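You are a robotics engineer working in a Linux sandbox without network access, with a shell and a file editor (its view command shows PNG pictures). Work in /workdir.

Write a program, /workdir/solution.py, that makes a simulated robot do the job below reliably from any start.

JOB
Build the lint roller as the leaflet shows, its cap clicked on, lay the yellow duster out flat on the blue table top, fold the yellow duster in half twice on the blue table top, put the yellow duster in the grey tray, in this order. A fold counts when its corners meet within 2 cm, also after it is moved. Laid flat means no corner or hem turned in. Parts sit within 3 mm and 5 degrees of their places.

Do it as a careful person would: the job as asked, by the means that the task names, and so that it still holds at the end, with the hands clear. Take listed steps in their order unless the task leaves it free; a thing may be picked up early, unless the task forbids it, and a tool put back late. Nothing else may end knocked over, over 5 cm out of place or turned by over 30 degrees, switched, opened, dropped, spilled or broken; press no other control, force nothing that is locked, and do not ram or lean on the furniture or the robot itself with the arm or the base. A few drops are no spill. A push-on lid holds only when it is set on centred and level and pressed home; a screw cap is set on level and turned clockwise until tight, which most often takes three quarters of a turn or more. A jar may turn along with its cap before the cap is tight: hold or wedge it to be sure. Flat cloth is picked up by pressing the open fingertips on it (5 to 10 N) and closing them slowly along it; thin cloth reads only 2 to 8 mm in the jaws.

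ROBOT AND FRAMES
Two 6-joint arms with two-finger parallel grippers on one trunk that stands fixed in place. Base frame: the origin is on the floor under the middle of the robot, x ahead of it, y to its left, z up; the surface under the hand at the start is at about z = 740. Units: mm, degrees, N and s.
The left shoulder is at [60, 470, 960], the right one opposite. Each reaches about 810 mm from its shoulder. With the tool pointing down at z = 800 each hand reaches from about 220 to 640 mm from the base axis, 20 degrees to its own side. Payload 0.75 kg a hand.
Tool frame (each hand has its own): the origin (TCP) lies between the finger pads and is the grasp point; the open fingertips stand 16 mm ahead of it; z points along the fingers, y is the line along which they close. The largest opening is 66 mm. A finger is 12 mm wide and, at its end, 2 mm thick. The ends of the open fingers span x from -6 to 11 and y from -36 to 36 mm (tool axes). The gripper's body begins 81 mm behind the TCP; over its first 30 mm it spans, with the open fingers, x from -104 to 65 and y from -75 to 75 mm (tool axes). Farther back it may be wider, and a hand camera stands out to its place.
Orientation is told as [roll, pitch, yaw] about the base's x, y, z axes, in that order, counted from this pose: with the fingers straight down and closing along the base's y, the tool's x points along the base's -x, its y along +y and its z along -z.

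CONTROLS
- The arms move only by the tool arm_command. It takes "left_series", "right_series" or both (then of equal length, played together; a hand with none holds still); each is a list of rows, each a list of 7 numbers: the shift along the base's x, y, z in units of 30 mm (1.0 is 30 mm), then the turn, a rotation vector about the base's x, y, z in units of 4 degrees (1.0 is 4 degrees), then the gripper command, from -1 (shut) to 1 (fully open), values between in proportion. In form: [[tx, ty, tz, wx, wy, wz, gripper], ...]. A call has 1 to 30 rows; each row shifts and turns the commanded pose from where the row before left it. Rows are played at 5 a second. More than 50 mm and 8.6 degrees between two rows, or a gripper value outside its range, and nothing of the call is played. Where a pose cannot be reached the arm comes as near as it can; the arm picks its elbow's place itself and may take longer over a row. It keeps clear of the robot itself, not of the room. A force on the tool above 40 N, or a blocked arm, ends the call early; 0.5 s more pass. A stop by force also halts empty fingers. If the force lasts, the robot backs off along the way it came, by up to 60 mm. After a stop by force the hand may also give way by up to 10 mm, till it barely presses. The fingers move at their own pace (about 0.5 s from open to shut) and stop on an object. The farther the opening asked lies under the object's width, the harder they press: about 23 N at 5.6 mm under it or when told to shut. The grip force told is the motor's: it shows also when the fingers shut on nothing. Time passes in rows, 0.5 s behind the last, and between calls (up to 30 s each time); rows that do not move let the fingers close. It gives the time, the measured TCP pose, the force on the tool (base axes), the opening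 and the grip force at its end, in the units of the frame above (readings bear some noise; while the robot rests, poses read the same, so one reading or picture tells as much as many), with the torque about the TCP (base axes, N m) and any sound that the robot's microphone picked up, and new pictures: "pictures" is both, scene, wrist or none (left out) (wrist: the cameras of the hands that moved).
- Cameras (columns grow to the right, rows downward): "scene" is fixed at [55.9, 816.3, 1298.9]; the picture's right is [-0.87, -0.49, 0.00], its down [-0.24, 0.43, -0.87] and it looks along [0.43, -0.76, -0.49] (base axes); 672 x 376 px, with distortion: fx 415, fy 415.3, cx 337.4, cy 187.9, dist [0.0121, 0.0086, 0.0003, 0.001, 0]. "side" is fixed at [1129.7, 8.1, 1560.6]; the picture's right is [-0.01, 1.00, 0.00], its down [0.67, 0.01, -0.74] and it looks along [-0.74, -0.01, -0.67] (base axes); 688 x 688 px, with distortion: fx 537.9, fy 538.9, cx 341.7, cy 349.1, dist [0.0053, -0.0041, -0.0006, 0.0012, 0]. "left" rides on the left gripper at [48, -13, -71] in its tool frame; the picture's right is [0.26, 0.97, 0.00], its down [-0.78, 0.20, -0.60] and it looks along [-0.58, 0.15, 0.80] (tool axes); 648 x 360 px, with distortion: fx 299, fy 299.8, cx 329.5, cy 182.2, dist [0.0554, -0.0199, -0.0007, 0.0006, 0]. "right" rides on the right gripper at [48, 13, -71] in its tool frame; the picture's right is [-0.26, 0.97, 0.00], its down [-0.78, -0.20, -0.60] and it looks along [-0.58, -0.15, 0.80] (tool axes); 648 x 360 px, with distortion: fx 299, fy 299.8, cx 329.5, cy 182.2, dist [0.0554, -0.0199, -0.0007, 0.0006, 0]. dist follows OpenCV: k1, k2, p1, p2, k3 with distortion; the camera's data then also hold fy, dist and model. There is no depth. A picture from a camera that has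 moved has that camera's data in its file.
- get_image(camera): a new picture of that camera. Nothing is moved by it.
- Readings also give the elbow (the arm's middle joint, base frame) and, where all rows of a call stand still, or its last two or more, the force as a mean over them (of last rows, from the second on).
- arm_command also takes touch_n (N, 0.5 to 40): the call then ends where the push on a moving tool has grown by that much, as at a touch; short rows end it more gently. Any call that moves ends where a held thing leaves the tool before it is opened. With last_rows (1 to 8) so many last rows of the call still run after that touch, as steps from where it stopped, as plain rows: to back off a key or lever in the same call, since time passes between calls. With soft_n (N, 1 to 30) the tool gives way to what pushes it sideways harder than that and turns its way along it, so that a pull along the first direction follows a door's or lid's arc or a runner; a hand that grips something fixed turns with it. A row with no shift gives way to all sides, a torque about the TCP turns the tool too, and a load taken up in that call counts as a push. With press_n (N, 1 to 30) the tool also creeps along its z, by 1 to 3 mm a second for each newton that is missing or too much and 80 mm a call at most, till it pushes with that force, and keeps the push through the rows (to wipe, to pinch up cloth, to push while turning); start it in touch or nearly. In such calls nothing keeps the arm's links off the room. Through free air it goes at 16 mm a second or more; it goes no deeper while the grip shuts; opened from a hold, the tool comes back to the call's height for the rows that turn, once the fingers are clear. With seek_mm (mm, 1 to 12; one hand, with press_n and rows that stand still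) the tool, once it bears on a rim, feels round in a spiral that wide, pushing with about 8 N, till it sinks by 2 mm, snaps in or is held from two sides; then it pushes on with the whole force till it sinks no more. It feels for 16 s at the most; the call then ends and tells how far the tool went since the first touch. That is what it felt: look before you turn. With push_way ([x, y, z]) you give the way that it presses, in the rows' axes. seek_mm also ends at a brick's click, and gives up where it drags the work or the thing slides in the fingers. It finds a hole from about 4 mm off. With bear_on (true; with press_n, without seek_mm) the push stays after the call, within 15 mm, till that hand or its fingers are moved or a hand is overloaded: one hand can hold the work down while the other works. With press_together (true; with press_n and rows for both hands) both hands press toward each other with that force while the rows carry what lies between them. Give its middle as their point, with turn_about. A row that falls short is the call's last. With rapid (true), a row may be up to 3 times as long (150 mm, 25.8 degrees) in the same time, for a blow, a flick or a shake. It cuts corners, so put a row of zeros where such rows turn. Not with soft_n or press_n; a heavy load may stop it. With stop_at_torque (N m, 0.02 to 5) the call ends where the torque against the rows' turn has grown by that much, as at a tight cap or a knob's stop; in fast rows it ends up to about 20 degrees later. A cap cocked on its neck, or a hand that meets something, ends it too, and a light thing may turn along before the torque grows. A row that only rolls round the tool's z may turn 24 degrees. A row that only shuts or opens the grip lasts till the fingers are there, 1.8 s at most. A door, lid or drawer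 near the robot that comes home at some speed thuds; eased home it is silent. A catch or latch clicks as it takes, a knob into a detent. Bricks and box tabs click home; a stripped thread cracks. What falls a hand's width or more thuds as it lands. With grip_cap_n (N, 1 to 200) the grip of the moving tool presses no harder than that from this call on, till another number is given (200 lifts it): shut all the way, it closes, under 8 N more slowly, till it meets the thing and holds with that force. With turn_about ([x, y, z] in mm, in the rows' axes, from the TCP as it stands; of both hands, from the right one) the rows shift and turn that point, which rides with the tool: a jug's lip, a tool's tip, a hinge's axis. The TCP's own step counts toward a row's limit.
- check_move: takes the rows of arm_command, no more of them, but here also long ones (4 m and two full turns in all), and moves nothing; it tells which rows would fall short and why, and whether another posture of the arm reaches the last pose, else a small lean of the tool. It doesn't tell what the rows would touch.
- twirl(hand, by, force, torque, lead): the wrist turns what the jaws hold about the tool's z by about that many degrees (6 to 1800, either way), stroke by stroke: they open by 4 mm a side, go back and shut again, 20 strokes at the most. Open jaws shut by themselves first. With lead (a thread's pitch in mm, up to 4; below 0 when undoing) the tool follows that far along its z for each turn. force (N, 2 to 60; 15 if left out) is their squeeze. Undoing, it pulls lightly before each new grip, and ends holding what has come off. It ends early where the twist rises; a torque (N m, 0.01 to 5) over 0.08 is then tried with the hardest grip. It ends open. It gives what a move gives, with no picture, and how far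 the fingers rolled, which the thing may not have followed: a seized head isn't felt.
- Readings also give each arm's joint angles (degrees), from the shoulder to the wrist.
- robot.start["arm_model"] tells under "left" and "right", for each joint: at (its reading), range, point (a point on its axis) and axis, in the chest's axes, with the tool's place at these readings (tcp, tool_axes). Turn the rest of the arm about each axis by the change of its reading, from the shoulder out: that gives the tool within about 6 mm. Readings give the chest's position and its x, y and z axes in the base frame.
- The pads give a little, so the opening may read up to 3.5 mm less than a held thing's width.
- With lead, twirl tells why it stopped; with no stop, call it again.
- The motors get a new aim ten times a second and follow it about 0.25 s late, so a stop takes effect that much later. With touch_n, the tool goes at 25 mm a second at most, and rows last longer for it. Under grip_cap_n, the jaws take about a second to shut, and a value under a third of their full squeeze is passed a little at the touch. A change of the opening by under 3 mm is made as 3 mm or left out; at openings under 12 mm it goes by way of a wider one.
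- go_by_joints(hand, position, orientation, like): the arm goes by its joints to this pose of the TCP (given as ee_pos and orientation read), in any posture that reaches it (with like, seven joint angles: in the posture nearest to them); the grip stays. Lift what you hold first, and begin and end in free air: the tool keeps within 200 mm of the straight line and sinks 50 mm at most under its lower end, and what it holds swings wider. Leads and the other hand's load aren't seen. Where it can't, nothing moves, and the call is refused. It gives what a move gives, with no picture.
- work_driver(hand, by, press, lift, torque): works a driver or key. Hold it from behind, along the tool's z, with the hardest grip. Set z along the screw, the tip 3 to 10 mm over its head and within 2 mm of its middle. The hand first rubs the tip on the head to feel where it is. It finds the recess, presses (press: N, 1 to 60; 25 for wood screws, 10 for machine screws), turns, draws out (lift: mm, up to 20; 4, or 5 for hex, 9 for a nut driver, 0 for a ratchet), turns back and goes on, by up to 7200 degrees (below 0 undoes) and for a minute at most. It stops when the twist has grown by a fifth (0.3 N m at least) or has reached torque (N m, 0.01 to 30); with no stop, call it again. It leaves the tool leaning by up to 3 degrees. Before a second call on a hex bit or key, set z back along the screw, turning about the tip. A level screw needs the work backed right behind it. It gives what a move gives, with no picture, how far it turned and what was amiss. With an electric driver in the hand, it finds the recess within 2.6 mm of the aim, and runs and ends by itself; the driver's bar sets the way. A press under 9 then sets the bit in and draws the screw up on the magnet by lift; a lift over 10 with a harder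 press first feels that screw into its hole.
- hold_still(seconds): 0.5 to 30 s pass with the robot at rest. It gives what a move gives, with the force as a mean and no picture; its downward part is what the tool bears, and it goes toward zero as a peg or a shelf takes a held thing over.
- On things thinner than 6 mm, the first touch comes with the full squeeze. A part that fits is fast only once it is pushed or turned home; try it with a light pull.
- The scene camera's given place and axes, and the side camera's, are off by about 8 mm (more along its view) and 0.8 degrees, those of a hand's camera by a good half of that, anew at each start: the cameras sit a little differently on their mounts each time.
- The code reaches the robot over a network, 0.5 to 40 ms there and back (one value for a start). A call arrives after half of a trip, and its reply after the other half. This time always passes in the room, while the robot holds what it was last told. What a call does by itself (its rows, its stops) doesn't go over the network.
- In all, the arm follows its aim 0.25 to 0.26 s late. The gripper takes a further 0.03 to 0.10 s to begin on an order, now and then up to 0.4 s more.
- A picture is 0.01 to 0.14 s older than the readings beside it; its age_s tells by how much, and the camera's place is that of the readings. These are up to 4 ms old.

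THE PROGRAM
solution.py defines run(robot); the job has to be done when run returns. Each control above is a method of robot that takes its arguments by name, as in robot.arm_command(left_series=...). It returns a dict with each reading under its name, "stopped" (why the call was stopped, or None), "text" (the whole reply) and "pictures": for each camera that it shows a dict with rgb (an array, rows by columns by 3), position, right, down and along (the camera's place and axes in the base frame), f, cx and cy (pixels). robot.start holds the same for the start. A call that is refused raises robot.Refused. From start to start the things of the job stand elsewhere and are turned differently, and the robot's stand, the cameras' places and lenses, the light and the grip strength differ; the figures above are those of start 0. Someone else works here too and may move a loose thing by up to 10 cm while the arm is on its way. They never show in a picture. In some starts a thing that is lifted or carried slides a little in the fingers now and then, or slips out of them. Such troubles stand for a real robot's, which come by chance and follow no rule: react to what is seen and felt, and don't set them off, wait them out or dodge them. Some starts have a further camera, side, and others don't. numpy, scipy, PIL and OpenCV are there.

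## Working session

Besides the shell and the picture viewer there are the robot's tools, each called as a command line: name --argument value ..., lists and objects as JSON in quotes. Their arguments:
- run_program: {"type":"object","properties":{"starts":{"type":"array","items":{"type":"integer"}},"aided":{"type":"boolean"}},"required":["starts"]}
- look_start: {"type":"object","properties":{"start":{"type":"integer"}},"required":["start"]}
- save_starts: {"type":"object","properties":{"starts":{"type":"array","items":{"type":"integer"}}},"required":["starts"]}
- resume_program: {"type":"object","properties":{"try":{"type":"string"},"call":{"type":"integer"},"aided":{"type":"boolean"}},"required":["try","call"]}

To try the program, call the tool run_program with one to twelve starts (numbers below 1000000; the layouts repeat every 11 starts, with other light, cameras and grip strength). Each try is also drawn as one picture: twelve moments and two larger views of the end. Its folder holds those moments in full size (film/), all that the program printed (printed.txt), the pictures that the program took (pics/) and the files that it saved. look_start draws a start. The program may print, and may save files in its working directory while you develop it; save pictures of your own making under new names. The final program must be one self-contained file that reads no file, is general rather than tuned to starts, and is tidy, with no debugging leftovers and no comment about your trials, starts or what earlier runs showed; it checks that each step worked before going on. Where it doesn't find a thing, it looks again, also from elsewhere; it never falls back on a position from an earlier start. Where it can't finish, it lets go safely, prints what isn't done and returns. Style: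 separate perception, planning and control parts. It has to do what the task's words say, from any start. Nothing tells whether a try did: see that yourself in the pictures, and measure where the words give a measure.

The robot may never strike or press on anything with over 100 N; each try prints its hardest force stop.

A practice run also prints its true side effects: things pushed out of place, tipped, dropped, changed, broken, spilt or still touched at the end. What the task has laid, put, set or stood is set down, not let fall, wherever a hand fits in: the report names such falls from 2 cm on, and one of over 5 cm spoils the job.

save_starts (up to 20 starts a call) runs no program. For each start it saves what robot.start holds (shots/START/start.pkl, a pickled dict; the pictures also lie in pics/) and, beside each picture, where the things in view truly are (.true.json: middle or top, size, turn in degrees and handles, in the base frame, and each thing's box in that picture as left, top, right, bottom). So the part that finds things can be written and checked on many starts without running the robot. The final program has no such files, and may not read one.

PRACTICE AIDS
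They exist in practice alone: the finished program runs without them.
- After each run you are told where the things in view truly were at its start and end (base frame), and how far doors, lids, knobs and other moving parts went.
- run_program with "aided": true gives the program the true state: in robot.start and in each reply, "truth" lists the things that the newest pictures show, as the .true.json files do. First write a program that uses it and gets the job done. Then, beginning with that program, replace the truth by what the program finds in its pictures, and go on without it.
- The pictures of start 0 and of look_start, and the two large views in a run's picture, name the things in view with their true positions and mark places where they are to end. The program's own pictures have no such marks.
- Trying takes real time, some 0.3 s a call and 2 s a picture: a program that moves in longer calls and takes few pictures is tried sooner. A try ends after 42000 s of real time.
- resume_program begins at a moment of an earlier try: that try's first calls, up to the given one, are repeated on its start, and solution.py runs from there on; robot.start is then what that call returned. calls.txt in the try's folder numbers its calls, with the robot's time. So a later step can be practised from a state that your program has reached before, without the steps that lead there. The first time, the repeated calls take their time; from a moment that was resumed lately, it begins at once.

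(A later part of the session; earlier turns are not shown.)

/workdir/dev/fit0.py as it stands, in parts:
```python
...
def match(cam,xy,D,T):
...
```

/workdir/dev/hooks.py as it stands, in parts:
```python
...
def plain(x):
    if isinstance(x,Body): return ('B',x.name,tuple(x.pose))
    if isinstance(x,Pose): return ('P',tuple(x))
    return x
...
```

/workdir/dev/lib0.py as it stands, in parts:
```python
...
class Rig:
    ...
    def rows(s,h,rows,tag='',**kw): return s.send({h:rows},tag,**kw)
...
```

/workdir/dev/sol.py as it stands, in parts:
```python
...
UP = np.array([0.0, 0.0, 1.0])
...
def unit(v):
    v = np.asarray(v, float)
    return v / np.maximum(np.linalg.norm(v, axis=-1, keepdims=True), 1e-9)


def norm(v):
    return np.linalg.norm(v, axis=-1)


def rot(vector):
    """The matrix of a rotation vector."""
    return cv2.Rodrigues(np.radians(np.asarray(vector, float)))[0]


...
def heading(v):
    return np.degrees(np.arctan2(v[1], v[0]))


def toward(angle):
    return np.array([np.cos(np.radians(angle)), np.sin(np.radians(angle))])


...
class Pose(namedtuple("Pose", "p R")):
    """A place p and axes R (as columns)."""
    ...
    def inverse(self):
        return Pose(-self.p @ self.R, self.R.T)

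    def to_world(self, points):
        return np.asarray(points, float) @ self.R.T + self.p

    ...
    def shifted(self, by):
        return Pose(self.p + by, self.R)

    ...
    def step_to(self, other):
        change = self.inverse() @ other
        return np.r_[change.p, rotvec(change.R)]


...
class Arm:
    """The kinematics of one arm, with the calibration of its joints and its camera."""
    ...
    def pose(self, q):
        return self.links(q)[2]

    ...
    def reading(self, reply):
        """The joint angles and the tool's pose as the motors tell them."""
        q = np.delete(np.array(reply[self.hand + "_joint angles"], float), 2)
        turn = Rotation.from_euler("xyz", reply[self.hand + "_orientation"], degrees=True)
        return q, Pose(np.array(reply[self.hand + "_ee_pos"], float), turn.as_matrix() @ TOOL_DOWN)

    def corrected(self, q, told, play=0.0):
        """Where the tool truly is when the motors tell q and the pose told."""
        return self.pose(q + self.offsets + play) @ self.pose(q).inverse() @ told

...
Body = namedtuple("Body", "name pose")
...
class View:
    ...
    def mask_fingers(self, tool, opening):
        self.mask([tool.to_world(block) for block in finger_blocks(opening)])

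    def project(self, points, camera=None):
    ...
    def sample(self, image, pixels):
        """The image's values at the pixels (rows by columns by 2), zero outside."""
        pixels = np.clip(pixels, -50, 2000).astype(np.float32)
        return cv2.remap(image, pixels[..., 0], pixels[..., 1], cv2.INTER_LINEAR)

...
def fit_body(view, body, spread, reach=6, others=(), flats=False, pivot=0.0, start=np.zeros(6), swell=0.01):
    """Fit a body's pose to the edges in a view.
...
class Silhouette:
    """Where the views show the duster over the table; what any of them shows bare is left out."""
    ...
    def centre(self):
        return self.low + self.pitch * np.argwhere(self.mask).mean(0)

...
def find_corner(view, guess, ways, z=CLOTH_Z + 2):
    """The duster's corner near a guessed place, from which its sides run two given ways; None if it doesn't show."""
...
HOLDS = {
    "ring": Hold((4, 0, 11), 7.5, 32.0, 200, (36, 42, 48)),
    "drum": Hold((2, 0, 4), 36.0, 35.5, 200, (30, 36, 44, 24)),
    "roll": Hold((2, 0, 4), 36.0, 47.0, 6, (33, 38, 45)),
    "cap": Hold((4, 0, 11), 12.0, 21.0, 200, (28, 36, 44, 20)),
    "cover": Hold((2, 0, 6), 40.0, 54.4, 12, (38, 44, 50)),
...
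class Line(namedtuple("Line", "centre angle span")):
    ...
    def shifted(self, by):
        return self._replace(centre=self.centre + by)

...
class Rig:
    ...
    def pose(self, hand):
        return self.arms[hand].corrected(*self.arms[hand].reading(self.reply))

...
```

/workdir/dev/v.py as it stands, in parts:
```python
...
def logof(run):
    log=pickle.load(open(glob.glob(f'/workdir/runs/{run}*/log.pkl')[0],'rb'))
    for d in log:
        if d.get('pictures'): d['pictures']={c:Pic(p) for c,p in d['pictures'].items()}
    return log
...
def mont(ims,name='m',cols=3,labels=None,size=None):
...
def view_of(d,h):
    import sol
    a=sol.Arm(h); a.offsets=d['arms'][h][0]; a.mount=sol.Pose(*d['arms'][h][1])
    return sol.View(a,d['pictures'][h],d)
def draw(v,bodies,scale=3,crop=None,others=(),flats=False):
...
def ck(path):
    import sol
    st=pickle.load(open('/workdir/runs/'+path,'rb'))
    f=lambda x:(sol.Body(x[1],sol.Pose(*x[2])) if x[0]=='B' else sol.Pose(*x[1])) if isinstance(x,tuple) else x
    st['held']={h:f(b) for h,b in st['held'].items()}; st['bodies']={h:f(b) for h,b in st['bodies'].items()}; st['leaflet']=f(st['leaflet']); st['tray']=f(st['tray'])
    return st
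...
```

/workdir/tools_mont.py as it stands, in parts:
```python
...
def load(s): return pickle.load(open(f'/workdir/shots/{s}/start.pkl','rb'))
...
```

View /workdir/view/m.png

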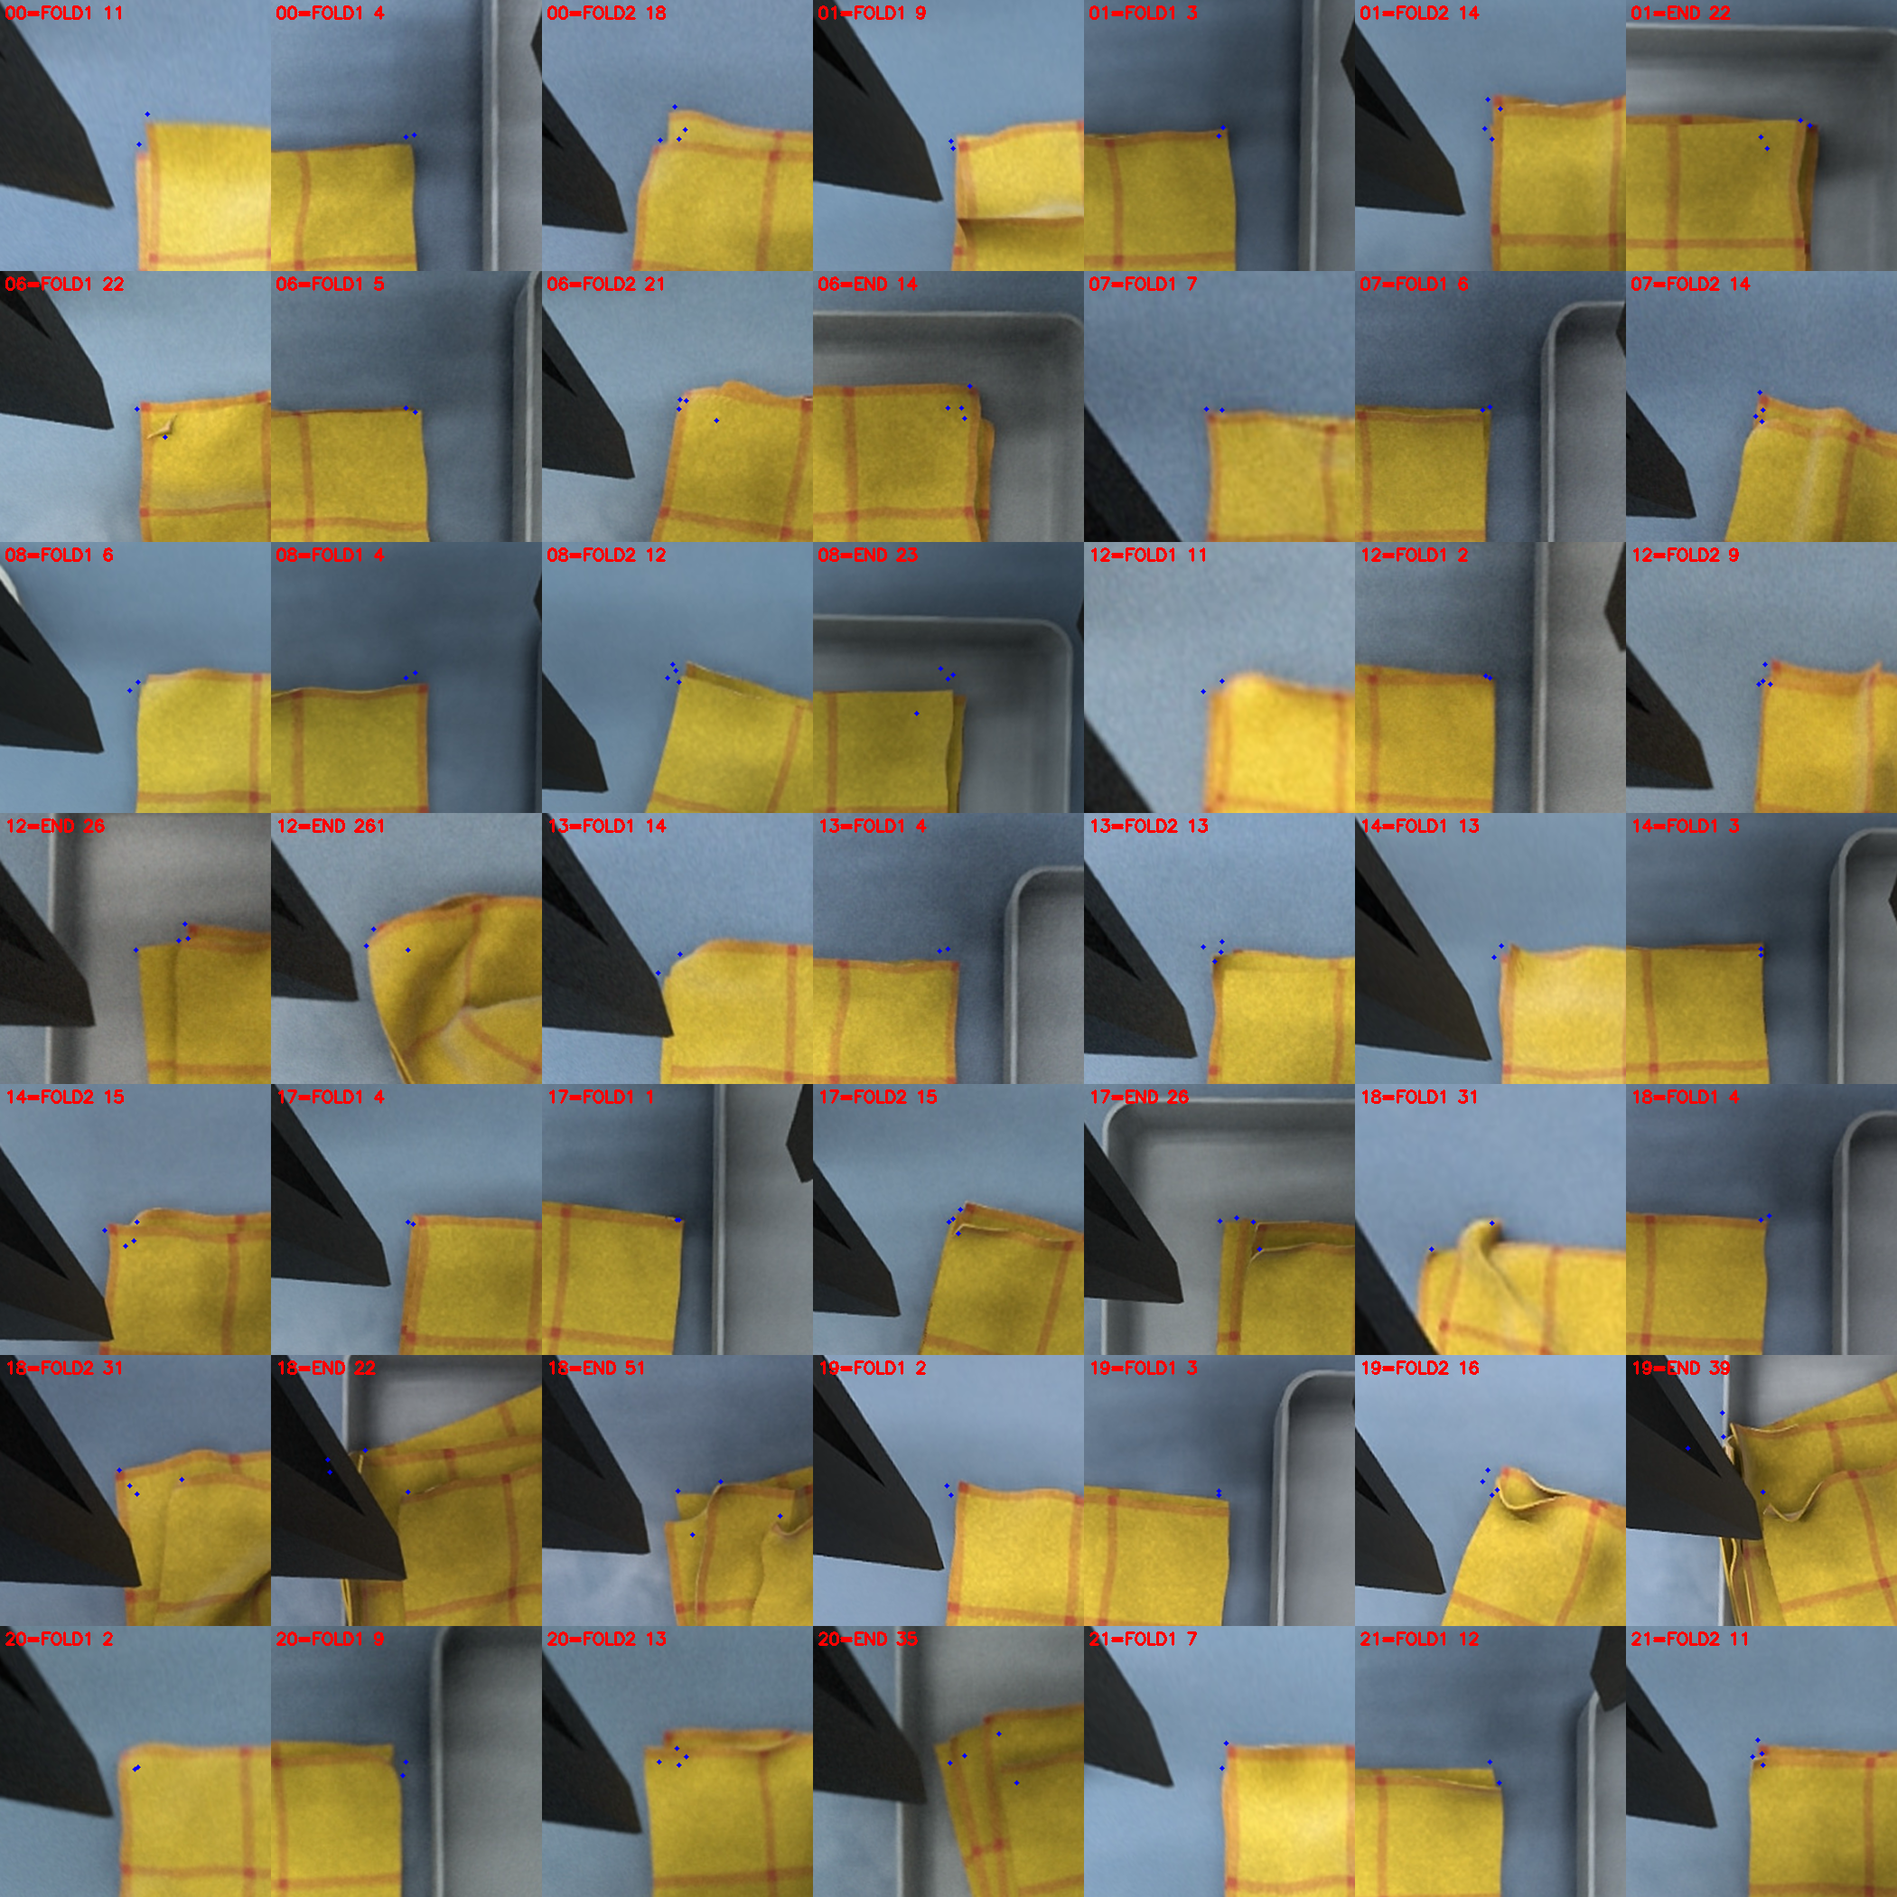

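```bash
cd /workdir; cat > dev/plain.py <<'F'
import sys,glob,re,pickle; sys.path.insert(0,'/workdir/dev')
from v import *
import sol
from sol import unit,toward,heading,norm
out=[]
for d in sorted(sum((glob.glob('/workdir/runs/'+p) for p in sys.argv[1].split(',')),[])):
    try: log=logof(d.split('/')[-1])
    except Exception: continue
    txt=open(d+'/out.txt').read(); byn={x['n']:x for x in log}
    for m in re.finditer(r'\[(\d+)\][^\n]*(=FOLD1|=FOLD2|=END) (\[\[.*?\]\])',txt):
        n=int(m[1]); c=np.array(eval(m[3]),float)
        views=[view_of(byn[k],'right') for k in range(n,n+8) if k in byn and 'right' in byn[k].get('pictures',{}) and 'closeup' in byn[k]['tag']]
        groups=[c] if m[2]!='=FOLD1' else [c[np.argsort(c[:,1])[k:k+2]] for k in (2,0)]
        for g,v in zip(groups,views):
            mid=g[g[:,2].argmin(),:2]; z=g[:,2].min()+3
            s=sol.Silhouette([v],mid-75,mid+75,1.0,z)
            if s.area<1000: continue
            ang=cv2.minAreaRect(s.rim[s.sure].astype(np.float32))[2]
            inw=unit(s.centre()-mid)
            best=max(np.arange(-15,16),key=lambda a:sum(np.histogram(s.rim[s.sure]@toward(a+k),np.arange(-900,900,3.))[0].max() for k in (0,90)))
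            ways=sorted([toward(best+90*k) for k in range(4)],key=lambda w:-w@inw)[:2]
            corner=sol.find_corner(v,mid,tuple(ways),z)
            if corner is None: print('none',d,n); continue
            r=np.arange(-10,70,1.); pts=corner+r[:,None,None]*ways[0]+r[:,None]*ways[1]
            px=v.project(np.insert(pts,2,z,2))
            out.append((f"{d[-3:]}{m[2][-2:]}",np.max(norm(g[:,None,:2]-g[None,:,:2])),v.sample(v.smooth,px),v.sample(v.free.astype(np.float32),px)))
pickle.dump(out,open('/workdir/dev/plain.pkl','wb')); print(len(out))
F
time python3 dev/plain.py '113_*,118_*,12[23]_*,130_*,131_*'
python3 - <<'F'
import sys; sys.path.insert(0,'/workdir/dev')
from v import *
out=pickle.load(open('/workdir/dev/plain.pkl','rb')); rows=[]
for name,gap,im,free in out:
    g=np.log(im[...,1]+8); r=cv2.GaussianBlur(g,(0,0),3.5)-cv2.GaussianBlur(g,(0,0),1.0)
    core=r[10+17:10+42,10+17:10+42]
    rows.append((np.sort(np.abs(core).ravel())[-25:].mean(),name,gap,im,r))
rows.sort(key=lambda x:x[0])
mont([np.hstack([x[3].astype(np.uint8),np.dstack([np.clip(128+1500*x[4],0,255).astype(np.uint8)]*3)]) for x in rows],cols=6,labels=[f'{x[1]} g{x[2]:.0f} {x[0]*1000:.0f}' for x in rows],size=(300,150))
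F
```

```text
none /workdir/runs/113_start87 1124
none /workdir/runs/113_start87 1183
none /workdir/runs/123_start118 939
none /workdir/runs/123_start118 1163
61
real	0m5.447s
user	0m5.304s
sys	0m0.320s
```

View /workdir/view/m.png

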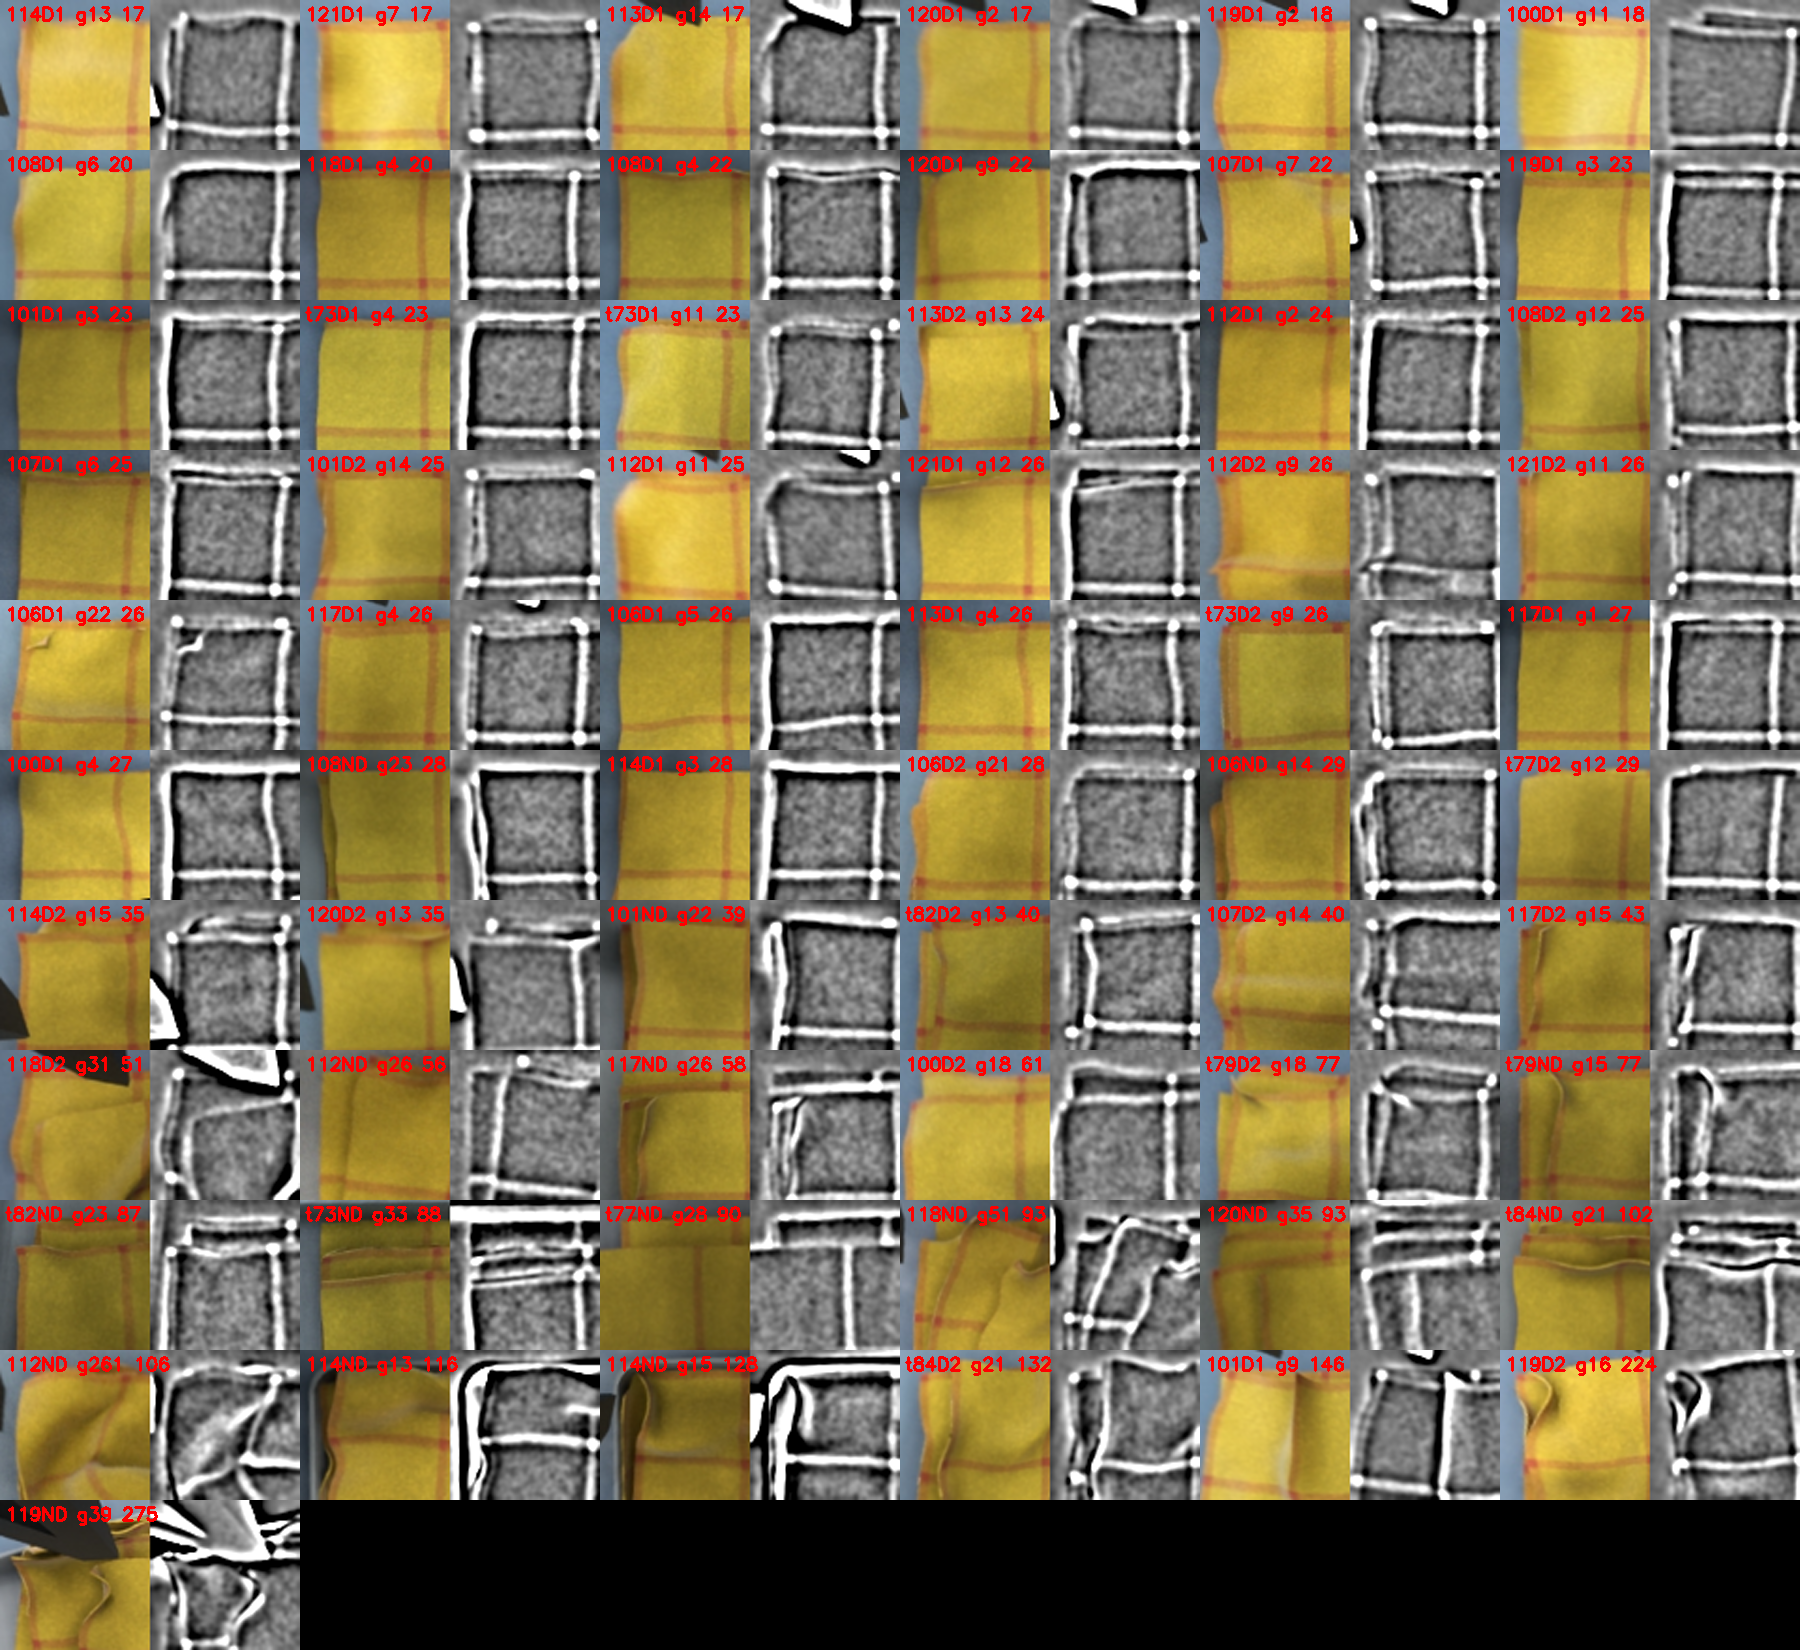

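```bash
cd /workdir; python3 - <<'F'
import sys; sys.path.insert(0,'/workdir/dev')
from v import *
out=pickle.load(open('/workdir/dev/plain.pkl','rb')); rows=[]
for name,gap,im,free in out:
    if name[-2:]=='ND': continue
    g=np.log(im[...,1]+8); r=np.abs(cv2.GaussianBlur(g,(0,0),3.5)-cv2.GaussianBlur(g,(0,0),1.0))
    s=[]
    for m in (12,14,16,17,18,19,20,22):
        core=np.sort(r[10+m:10+41,10+m:10+41].ravel()); s.append(round(1000*(core[-20:].mean()-2*np.median(core))))
    rows.append((name[-1],round(gap),name,s))
for r in sorted(rows): print(*r)
F
grep -a "=RED" runs/12[23]*/out.txt | awk '{print $1,$5,$6,$7,$9}' | sed 's/runs.//; s/.out.txt//' | awk '$3=="None" || $3<15' 
```

```text
1 1 117D1 [14, 12, 11, 11, 12, 12, 11, 7]
1 2 112D1 [16, 13, 13, 13, 12, 12, 12, 11]
1 2 119D1 [9, 8, 8, 7, 7, 8, 8, 8]
1 2 120D1 [9, 9, 9, 9, 8, 8, 8, 5]
1 3 101D1 [13, 9, 8, 9, 8, 8, 7, 6]
1 3 114D1 [15, 16, 15, 14, 13, 12, 12, 12]
1 3 119D1 [40, 19, 11, 11, 11, 11, 11, 11]
1 4 100D1 [16, 15, 13, 11, 11, 12, 12, 11]
1 4 108D1 [16, 13, 8, 8, 8, 7, 7, 7]
1 4 113D1 [19, 13, 10, 10, 9, 7, 5, 4]
1 4 117D1 [26, 11, 9, 9, 8, 7, 6, 4]
1 4 118D1 [11, 10, 10, 9, 9, 9, 8, 5]
1 4 t73D1 [13, 12, 12, 11, 11, 11, 10, 7]
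1 5 106D1 [14, 15, 14, 13, 12, 12, 12, 12]
1 6 107D1 [14, 11, 10, 10, 10, 9, 9, 6]
1 6 108D1 [13, 11, 10, 10, 11, 10, 10, 8]
1 7 107D1 [12, 10, 10, 10, 9, 9, 9, 8]
1 7 121D1 [13, 9, 9, 9, 9, 9, 9, 9]
1 9 101D1 [110, 109, 107, 106, 105, 105, 105, 103]
1 9 120D1 [44, 23, 12, 8, 7, 7, 7, 7]
1 11 100D1 [21, 10, 9, 9, 8, 8, 8, 8]
1 11 112D1 [26, 23, 17, 12, 10, 8, 7, 7]
1 11 t73D1 [21, 12, 10, 10, 10, 10, 10, 9]
1 12 121D1 [25, 12, 12, 11, 10, 9, 8, 7]
1 13 114D1 [10, 7, 7, 7, 6, 5, 5, 5]
1 14 113D1 [7, 7, 8, 7, 6, 6, 6, 6]
1 22 106D1 [112, 60, 12, 10, 10, 10, 10, 10]
2 9 112D2 [22, 21, 18, 14, 10, 9, 9, 9]
2 9 t73D2 [37, 26, 12, 12, 12, 12, 10, 8]
2 11 121D2 [24, 12, 10, 10, 9, 9, 8, 7]
2 12 108D2 [14, 14, 13, 11, 10, 10, 10, 9]
2 12 t77D2 [17, 17, 18, 18, 18, 17, 17, 16]
2 13 113D2 [22, 13, 13, 13, 13, 13, 12, 10]
2 13 120D2 [30, 23, 23, 20, 14, 10, 10, 10]
2 13 t82D2 [80, 43, 26, 21, 17, 17, 16, 13]
2 14 101D2 [19, 12, 11, 11, 11, 11, 10, 9]
2 14 107D2 [48, 23, 17, 16, 16, 16, 16, 15]
2 15 114D2 [24, 23, 14, 12, 11, 11, 10, 8]
2 15 117D2 [127, 48, 27, 21, 17, 13, 12, 12]
2 16 119D2 [233, 236, 228, 213, 156, 91, 45, 23]
2 18 100D2 [67, 67, 65, 47, 22, 19, 20, 18]
2 18 t79D2 [112, 114, 85, 58, 39, 28, 21, 16]
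2 21 106D2 [17, 16, 14, 12, 11, 11, 11, 10]
2 21 t84D2 [103, 104, 103, 104, 101, 84, 64, 12]
2 31 118D2 [27, 27, 27, 26, 26, 26, 27, 21]
122_start101:[801] left 12.5 0.069 28.8
122_start106:[1129] right 4.5 0.064 39.3
122_start106:[1145] right None 0.002 53.8
123_start113:[770] left 6.5 0.099 34.3
123_start113:[786] left None 0.01 51.8
123_start113:[946] right 7.0 0.044 41.3
123_start113:[962] right None 0.013 53.3
123_start118:[885] left 9.0 0.033 30.3
123_start118:[901] left None -0.003 49.3
```

```bash
cd /workdir; cat src/a_geometry.py | head -120; sed -n '/^def fit_body/,/^def /p' src/b_vision.py
```

```text
"""Build a lint roller, then spread a duster, fold it twice and put it in a tray.

The program has five parts: geometry, perception, planning, control and the job.
Lengths are in mm and angles in degrees, in the robot's base frame unless told otherwise.
"""
from collections import namedtuple
from copy import copy
from functools import cache
from itertools import product

import cv2
import numpy as np
from scipy.optimize import least_squares
from scipy.spatial.transform import Rotation

# ======================================================================================
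# Geometry
# ======================================================================================

TABLE_Z = 740.0
HANDS = ("left", "right")
OPEN, SHUT = 66.0, 0.0
UP = np.array([0.0, 0.0, 1.0])
TOOL_DOWN = np.diag([-1.0, 1.0, -1.0])
TIPS = np.array([3.9, 0.0, 15.4])


class Failure(Exception):
    """A step of the job can't be done."""


class Setback(Exception):
    """A step went wrong, but it can be begun anew."""


def unit(v):
    v = np.asarray(v, float)
    return v / np.maximum(np.linalg.norm(v, axis=-1, keepdims=True), 1e-9)


def norm(v):
    return np.linalg.norm(v, axis=-1)


def rot(vector):
    """The matrix of a rotation vector."""
    return cv2.Rodrigues(np.radians(np.asarray(vector, float)))[0]


def rotvec(matrix):
    return np.degrees(Rotation.from_matrix(matrix).as_rotvec())


def turn_between(a, b):
    """The least rotation that takes direction a to direction b."""
    axis = np.cross(a, b)
    return rot(unit(axis) * np.degrees(np.arctan2(norm(axis), np.dot(a, b))))


def heading(v):
    return np.degrees(np.arctan2(v[1], v[0]))


def toward(angle):
    return np.array([np.cos(np.radians(angle)), np.sin(np.radians(angle))])


def wrap(angle):
    return (angle + 180) % 360 - 180


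def at_height(xy, z):
    return np.array([xy[0], xy[1], z], float)


def tool_axes(azimuth, lean):
    """Tool axes with the fingers leaning from straight down toward the azimuth."""
    return rot([0, 0, azimuth]) @ rot([0, -lean, 0]) @ TOOL_DOWN


class Pose(namedtuple("Pose", "p R")):
    """A place p and axes R (as columns)."""

    def __matmul__(self, other):
        return Pose(self.p + self.R @ other.p, self.R @ other.R)

    def inverse(self):
        return Pose(-self.p @ self.R, self.R.T)

    def to_world(self, points):
        return np.asarray(points, float) @ self.R.T + self.p

    def to_local(self, points):
        return (np.asarray(points, float) - self.p) @ self.R

    def shifted(self, by):
        return Pose(self.p + by, self.R)

    def nudged(self, step):
        """Shifted by step[:3] and turned by step[3:], both in its own axes."""
        return self @ Pose(np.asarray(step[:3], float), rot(step[3:]))

    def step_to(self, other):
        change = self.inverse() @ other
        return np.r_[change.p, rotvec(change.R)]


def between(a, b, share):
    """The pose that lies by that share along the straight way from pose a to pose b."""
    return a.nudged(share * a.step_to(b))


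def upright(xy, z=TABLE_Z):
    return Pose(at_height(xy, z), np.eye(3))


def tips_at(point, axes):
    """The tool's pose that has the middle of the fingertips at a point."""
    return Pose(np.asarray(point, float) - axes @ TIPS, axes)

def fit_body(view, body, spread, reach=6, others=(), flats=False, pivot=0.0, start=np.zeros(6), swell=0.01):
    """Fit a body's pose to the edges in a view.

    spread tells how far it may be off (shifts and turns in its own axes, about the point at the
    height pivot on its axis) and swell how far its radius may be; start is a first guess of the step.
    """
    lift = Pose(pivot * UP, np.eye(3))
    centre, spread, step = body.pose @ lift, np.r_[spread, swell], np.r_[start, 0.0]

    def moved(step):
        return centre.nudged(step[:6]) @ lift.inverse()

    def errors(step):
        return misfit(view, moved(step), match._replace(points=swollen(match.points, step[6])))

    for width in np.maximum(reach * np.array([1, 0.7, 0.45, 0, 0]), 2.0):
        match = match_body(view, Body(body.name, moved(step)), width, others, flats, step[6])
        if len(match.points) < 12:
            return Fit(body, 0.0, match)
        for _ in range(3):
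            error = errors(step)
            slope = np.column_stack([(errors(step + 0.01 * e) - error) / 0.01 for e in np.eye(7)])
            weight = match.weights / (1 + (3.5 * error / width) ** 2) / (0.6 * width) ** 2
            step = step - np.linalg.solve(slope.T @ (weight[:, None] * slope) + np.diag(spread ** -2.0),
                                          slope.T @ (weight * error) + step / spread ** 2)
    slack = 0.6 + 150 / norm(moved(step).to_world(match.points) - view.camera.p).mean()
    found = match.weights * (np.abs(errors(step)) < min(slack, 1.6))
    LAST[:]=step #D
    return Fit(Body(body.name, moved(step)), float(found.mean()), match)
LAST=np.zeros(7) #D


# What shows around a standing thing's axis at the height of its plainest face:
# rings (inner radius, outer radius) with the colour that is there, or with "-" isn't.
LOOKS = {
    "stand": (101.2, [(11, 25, "teal"), (32, 37, "-teal")]),
    "ring": (12, [(8, 14, "dark"), (21, 27, "-dark"), (21, 27, "table")]),
    "drum": (88, [(0, 3.5, "dark"), (8, 15, "grey"), (8, 15, "-dark")]),
    "roll": (100, [(0, 17, "dark"), (20.8, 22.6, "white")]),
    "cap": (6, [(0, 19, "teal"), (27, 32, "-teal"), (27, 32, "table")]),
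    "cover": (125, [(0, 24, "orange"), (30, 34, "-orange")]),
}


def level_grid(low, high, z, pitch):
```

```bash
cd /workdir; sed -n '/checkpoint cap/,$p' runs/123_start122/out.txt | cut -c1-200 | head -40; echo ======; sed -n '/checkpoint drum/,$p' runs/122_start111/out.txt | cut -c1-200 | head -40; echo =====; for f in runs/12[23]_*/out.txt runs/113_*/out.txt runs/107_*/out.txt; do grep -aE "grasp|along|across" $f | tr -d '[]' | awk -v f=$f '/grasp/{n=$5} /along/{if(($8>4||$8<-4||$10>6||$10<-6||$5<0.5)&&(n=="roll"||n=="cover"||n=="drum"))print f,n,$0} /across/{if(($9>4||$9<-4||$11>6||$11<-6)&&(n=="roll"||n=="cover"||n=="drum"))print f,n,$0}'; done | cut -c6-140 | head -60
```

```text
[347] t=419 rt=604 checkpoint cap
{'cap': ([540.0, 275.0, 951.0], 0), 'stand': ([540.0, 275.0, 849.0], 0)}
[349] t=423 rt=608 grasp cover 26 -97 [  24.3   28.5  118.6   64.9   40.5 -126.9]
[351] t=431 rt=614 sight cover 0.97 175 [ 0.3 -0.8 -0.4]
[359] t=440 rt=622 width 54.1 10.5 [ 1.4 -1.5  0.6]
[359] t=440 rt=622 placing 30 -10
[362] t=446 rt=630 along 0.67 [ 0.   0.3 -0.1  0.5  0.1  0. ] 53.8
[362] t=446 rt=630 stand 0.0 0 [ 0.1 -0.  -0.1  0.5  0.1]
[367] t=456 rt=652 along 0.05 [-0.   0.7  0.   0.   0.  -0. ] 52.9
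[367] t=456 rt=652 stand 0.0 0 [-0.9  0.1  0.1  0.   6. ]
[368] t=457 rt=655   guide handle 0.81 92 [3.2 0.1 0.1 0.6 0.3]
[368] t=457 rt=655   guide handle 0.81 93 [-0.4  0.6  0.1  0.1  0.1]
[368] t=457 rt=655   guide roll 0.86 127 [ 1.2  0.1  0.6 -0.1  0.1]
[368] t=457 rt=655 across 0.28 100 [-0.9  0.1  1.3  0.1 -1.1  0. ]
[382] t=470 rt=689   guide handle 0.76 91 [5.7 0.8 1.  0.3 0.9]
[382] t=470 rt=689   guide handle 0.79 92 [-1.3  0.5  0.   0.1  0.3]
[382] t=470 rt=689   guide roll 0.75 126 [ 1.7  0.5  0.6 -0.   0.1]
[382] t=470 rt=689 across 0.14 102 [ 0.4  0.  -0.6 -0.  -2.4 -0. ]
[386] t=474 rt=701 lined [  0.5  -0.1 226.8] [  3.1  -0.6 224.7] [  2.    0.4 222.3] [  0.6  -0.3 220.5] [  0.4  -1.4 217.6] [  1.1  -0.7 217.2] [ -0.1   0.2 216.4] [ -1.    0.6 215.8] [ -0.1   0.5 21
[391] t=478 rt=713 ENTER cover False [  1.   -0.5 207.4] [  1.9  -0.8 207.1] [  2.6  -1.2 207. ] [  3.   -1.1 206.9] [  3.1  -1.3 206.8]
[396] t=484 rt=725 along 0.03 [ 0.   0.9  0.   0.2 -0.   0. ] 52.7
[396] t=484 rt=725 stand 0.0 0 [ 0.5  0.2 -0.  -0.2  1.6]
[397] t=485 rt=726   guide handle 0.78 92 [ 2.2  1.3  0.5  0.1 -0.2]
[397] t=485 rt=726   guide handle 0.79 92 [ 0.3  0.2  0.1  0.  -0. ]
[397] t=485 rt=726   guide roll 0.87 125 [-1.  -0.5  0.9 -0.1 -0. ]
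[397] t=485 rt=727 across 0.48 103 [ 3.7  0.  -2.  -0.  -4.5 -0. ]
[408] t=494 rt=738   guide handle 0.8 92 [ 2.6  1.5  0.5  0.1 -0.1]
[408] t=494 rt=738   guide handle 0.8 92 [ 0.2  0.2 -0.   0.  -0. ]
[408] t=494 rt=738   guide roll 0.9 124 [-1.  -0.3  0.8 -0.1 -0. ]
[408] t=494 rt=739 across 0.06 102 [-1.1  0.  -0.1 -0.  -2.1 -0. ]
[412] t=498 rt=744 lined [  1.    0.5 232.4] [ -0.5  -0.1 227.6] [ -0.4  -0.2 222.9] [ -0.4  -0.5 219.7] [  0.4   1.3 215.2] [ -0.4  -0.9 214.7] [  0.1   1.6 213.8] [  0.5  -0.2 215.5] [ -0.1  -1.  21
[417] t=501 rt=755 ENTER cover False [  0.9   0.9 207.3] [  1.7  -0.6 207.3] [  2.9  -0.9 207.1] [  3.2  -1.4 207.1] [  2.1  -0.2 207.1]
[422] t=507 rt=763 along 0.03 [ 0.   0.5 -0.  -0.   0.  -0. ] 52.7
[422] t=507 rt=763 stand 0.0 0 [ 0.9  0.3  0.  -0.   0.4]
[423] t=508 rt=765   guide handle 0.81 92 [ 2.4  1.5  0.7  0.1 -0.2]
[423] t=508 rt=765   guide handle 0.81 92 [ 0.3  0.1  0.   0.  -0. ]
[423] t=508 rt=765   guide roll 0.88 121 [-1.  -0.3  0.9 -0.1 -0. ]
[423] t=508 rt=765 across 0.47 102 [ 4.7 -0.  -2.4 -0.  -4.8 -0. ]
[431] t=515 rt=774   guide handle 0.82 92 [ 2.1  1.7  0.7  0.1 -0.1]
[431] t=515 rt=774   guide handle 0.82 92 [ 0.2  0.1  0.   0.  -0. ]
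======
[159] t=214 rt=305 checkpoint drum
{'drum': ([539.0, 275.0, 897.0], 0), 'stand': ([540.0, 275.0, 849.0], 0)}
[161] t=218 rt=309 grasp roll 25 -105 [  21.1   20.1  135.4   61.2   38.2 -138.2]
[163] t=226 rt=316 sight roll 0.96 264 [ 1.5 -1.5  0.4]
[171] t=235 rt=325 width 44.1 5.1 [ 2.  -1.5  0.6]
[171] t=235 rt=325 placing 34 -20
[174] t=241 rt=335 along 0.09 [ 0.2  0.7  0.1  0.3 -0.1 -0. ] 44.5
[174] t=241 rt=335 stand 0.85 21 [-0.3  0.8 -0.2  0.  -0. ]
[179] t=251 rt=360 along 0.15 [-0.  -0.7  0.  -1.3  0.  -0. ] 44.5
[179] t=251 rt=360 stand 0.0 5 [ 3.3  0.7  1.7 -1.8  6.9]
[180] t=252 rt=364   guide handle 0.87 118 [ 6.8 -2.1  0.5  0.4  1.2]
[180] t=252 rt=364   guide handle 0.79 120 [-1.8  0.8 -0.   0.2  0.5]
[180] t=252 rt=364   guide drum 0.74 127 [1.2 0.1 0.2 0.  0.1]
[180] t=252 rt=365 across 0.04 89 [-0.9  0.   0.7 -0.  -0.   0. ]
[189] t=260 rt=383   guide handle 0.86 107 [ 2.5  0.5 -0.6 -0.  -0.4]
[189] t=260 rt=383   guide handle 0.86 108 [ 0.5  0.1 -0.1 -0.  -0.2]
[189] t=260 rt=383   guide drum 0.81 127 [ 0.5 -0.2  0.7 -0.  -0. ]
[189] t=260 rt=384 across 0.11 79 [-1.1  0.   0.1 -0.   0.3  0. ]
[201] t=269 rt=406 lined [  3.6   0.4 223.8] [  3.8   0.7 219.4] [  4.4  -0.5 215.9] [  3.2   0.7 213. ] [  3.   -1.3 212.6] [  3.7  -0.5 212. ] [  4.1  -0.6 209.5] [  4.1  -0.2 207.7] [  4.4  -0.1 20
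  [211] enter/descend/step/shift/move/move_all/play stop: stopped in row 1 (left hand): the held thing left the tool; the commanded pose is now the measured one | sound: None
Trying again: the roll has slipped out of the fingers.
[214] t=282 rt=433 stand 0.9 18 [ 0.4  0.4  0.1 -0.   0. ]
[215] t=283 rt=434   guide handle 0.95 112 [ 4.2  0.8 -1.   0.  -0.1]
[215] t=283 rt=434   guide handle 0.95 113 [ 0.2  0.2 -0.1  0.  -0. ]
[215] t=283 rt=434   guide drum 0.0 0 [ 0.2  0.2 -0.1  0.  -0. ]
[215] t=283 rt=435 across 0.29 177 [-2.4 -0.1  0.9 -0.2  1.6  0. ]
[215] t=283 rt=435 SEATED roll None 101.2
[222] t=298 rt=449 found cap [407.6 334.3 740. ] 2 [413.  328.6 740. ]
Traceback (most recent call last):
  File "solution.py", line 1922, in build_roller
    find_again(rig, PARTS[index:])
    ~~~~~~~~~~^^^^^^^^^^^^^^^^^^^^
  File "solution.py", line 1631, in find_again
    raise Failure("can't find the " + " and the ".join(sorted(missing)) + " standing on the table")
<run_path>.Failure: can't find the roll standing on the table
=====
122_start104/out.txt roll 225 t=291 rt=443 across 0.9 120  3.3  0.1  5.1 -0.1 -1.  -0. 
122_start111/out.txt roll 174 t=241 rt=335 along 0.09  0.2  0.7  0.1  0.3 -0.1 -0.  44.5
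122_start111/out.txt roll 179 t=251 rt=360 along 0.15 -0.  -0.7  0.  -1.3  0.  -0.  44.5
123_start115/out.txt roll 175 t=257 rt=347 across 0.84 83   0.4   0.  -11.1  -0.   -1.4  -0. 
123_start120/out.txt roll 239 t=303 rt=436 across 0.88 109 -1.6  0.1  4.3  0.1 -1.9  0. 
123_start122/out.txt roll 188 t=254 rt=340 along 0.89  2.3  0.1 -9.7 -0.4 -1.  -0.  44.1
123_start122/out.txt roll 228 t=291 rt=402 along 0.8  1.3  1.2 10.5  1.8  2.6 -0.  44.3
123_start122/out.txt cover 367 t=456 rt=652 along 0.05 -0.   0.7  0.   0.   0.  -0.  52.9
123_start122/out.txt cover 396 t=484 rt=725 along 0.03  0.   0.9  0.   0.2 -0.   0.  52.7
123_start122/out.txt cover 422 t=507 rt=763 along 0.03  0.   0.5 -0.  -0.   0.  -0.  52.7
123_start122/out.txt cover 444 t=527 rt=796 along 0.03  0.   0.5  0.   0.1 -0.  -0.  52.7
123_start122/out.txt cover 472 t=552 rt=836 along 0.02 -0.  -0.8  0.  -0.6  0.  -0.  52.7
123_start122/out.txt cover 482 t=561 rt=849 across 0.15 102 -3.1  0.  -4.3  0.  -0.8  0. 
123_start122/out.txt cover 498 t=575 rt=876 along 0.02 -0.  -0.9  0.  -0.3  0.  -0.  52.7
123_start122/out.txt cover 516 t=590 rt=896 across 0.33 102 -1.3  0.  -4.2  0.  -1.7  0. 
123_start122/out.txt cover 534 t=606 rt=928 along 0.03 -0.   0.2  0.  -0.1  0.   0.  52.7
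123_start122/out.txt cover 567 t=634 rt=975 along 0.03 -0.   0.2  0.  -0.3  0.   0.  52.7
123_start122/out.txt cover 602 t=664 rt=1022 along 0.01 -0.  -0.   0.  -0.4  0.  -0.  52.7
123_start123/out.txt roll 181 t=248 rt=328 along 0.77  1.   0.2 -5.3 -0.2 -2.2 -0.  45.5
123_start123/out.txt roll 196 t=265 rt=355 across 0.66 77  1.6  0.  -5.6  0.  -8.4  0. 
123_start123/out.txt roll 215 t=281 rt=386 along 0.87 -0.1  0.  -9.9  0.7 -2.   0.  46.4
123_start123/out.txt roll 216 t=282 rt=389 across 0.9 90   3.2  -0.1 -10.9   0.   -0.6   0. 
123_start123/out.txt roll 230 t=295 rt=423 along 0.93 -4.5 -0.1  5.2 -0.5  3.   0.  46.4
113_start78/out.txt roll 200 t=280 rt=331 along 0.93  2.7  0.8 -7.5  0.4 -1.6  0.  44.2
113_start78/out.txt cover 334 t=431 rt=545 along 0.97  0.5  1.  -6.3  1.5 -2.8  0.  53.8
113_start82/out.txt roll 221 t=285 rt=388 along 1.0 -2.6  0.4  6.1  1.5  0.9 -0.  46.4
107_start68/out.txt drum 114 t=173 rt=211 along 0.82 -0.7 -0.2 -6.9 -0.   2.3  0.  36.1
107_start70/out.txt roll 231 t=305 rt=411 across 0.84 121  1.2 -0.1  6.  -0.  -1.4 -0. 
107_start71/out.txt roll 178 t=254 rt=317 along 0.6   0.2   0.  -10.9  -0.3   0.2  -0.  44.5
107_start71/out.txt roll 183 t=264 rt=329 along 0.84  -0.2   0.2 -13.7   0.4   1.8   0.  44.5
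107_start74/out.txt cover 323 t=437 rt=552 across 1.0 80  2.  -0.  -5.3 -0.  -0.1  0. 
```

```bash
cd /workdir; cat > /tmp/t.py <<'F'
import sys,time; sys.path.insert(0,'/workdir/dev')
from v import *
import sol
from sol import *
ims=[];lab=[]
def tool(d):
    a=sol.Arm('left'); a.offsets=d['arms']['left'][0]; return a.corrected(*a.reading(d))
for run,c,name,n0,ns in (('122_start111','ck_drum','roll',171,(174,179,180)),('123_start122','ck_cap','cover',359,(362,367,368))):
    log=logof(run); st=ck(f'{run}/{c}.pkl'); t0=tool(log[n0]); b=st['bodies'][name]
    h=t0.inverse()@Pose(b.pose.p,rot([0,0,heading(t0.R[:,1])-90])); h=h.shifted([0,-h.to_world(HOLDS[name].height*UP)[1],0])
    for n in ns:
        d=log[n]; cam=list(d['pictures'])[0]; v=view_of(d,cam); body=Body(name,tool(d)@h)
        spread=np.array((0.4, 1.5, 0.6, 2, 1, 1) if cam=='left' else (2, 0.3, 2, 0.3, 2, 1))
        if cam=='right': v.mask_fingers(tool(d),d['left_grip_width'])
        def fit(x=0, z=0, turn=0, wider=0.0):
            return fit_body(v, body, spread + wider * np.array([1, 0, 2, 0, 2, 0]), 6, (), flats=True, pivot=HOLDS[name].height, start=[x, 0, z, 0, turn, 0], swell=0.3)
        t=time.time(); near=fit()
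        fs=sorted((fit(*s,wider=15.) for s in product((-12,-6,0,6,12),range(-42,13,6),range(-36,37,12))),key=lambda f:-f.quality*(len(f.match.points)>0.6*len(near.match.points)))
        print(run,n,cam,round(near.quality,2),len(near.match.points),round(time.time()-t,1),[(round(f.quality,2),len(f.match.points),body.pose.step_to(f.body.pose).round().tolist()) for f in fs[:1]+fs[5:6]])
        ims.append(draw(v,[body,fs[0].body],2,flats=True)); lab.append(f'{n} {fs[0].quality:.2f}')
mont(ims,cols=3,labels=lab,size=(648,360))
F
python3 /tmp/t.py
```

```text
122_start111 174 left 0.1 66 4.6 [(0.87, 163, [-13.0, -4.0, -33.0, -4.0, 3.0, 0.0]), (0.58, 83, [-3.0, 3.0, -42.0, 2.0, 13.0, -0.0])]
122_start111 179 left 0.15 67 4.5 [(0.87, 193, [-4.0, 0.0, -29.0, -0.0, 1.0, 0.0]), (0.81, 190, [-5.0, -3.0, -38.0, -3.0, 6.0, 0.0])]
122_start111 180 right 0.04 93 4.4 [(0.9, 96, [-40.0, 0.0, -36.0, -0.0, 38.0, 0.0]), (0.5, 96, [-29.0, 0.0, -22.0, 0.0, 38.0, -0.0])]
123_start122 362 left 0.64 42 4.3 [(0.99, 80, [0.0, 1.0, -37.0, 1.0, 2.0, -0.0]), (0.9, 47, [1.0, 1.0, -5.0, 1.0, 2.0, -0.0])]
123_start122 367 left 0.04 41 4.3 [(1.0, 84, [-37.0, -3.0, -24.0, -2.0, 34.0, 0.0]), (0.99, 83, [-37.0, -3.0, -24.0, -2.0, 34.0, 0.0])]
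123_start122 368 right 0.22 102 4.5 [(0.78, 118, [-35.0, -0.0, -21.0, -0.0, 34.0, 0.0]), (0.58, 118, [-32.0, -0.0, -16.0, -0.0, 34.0, 0.0])]
```

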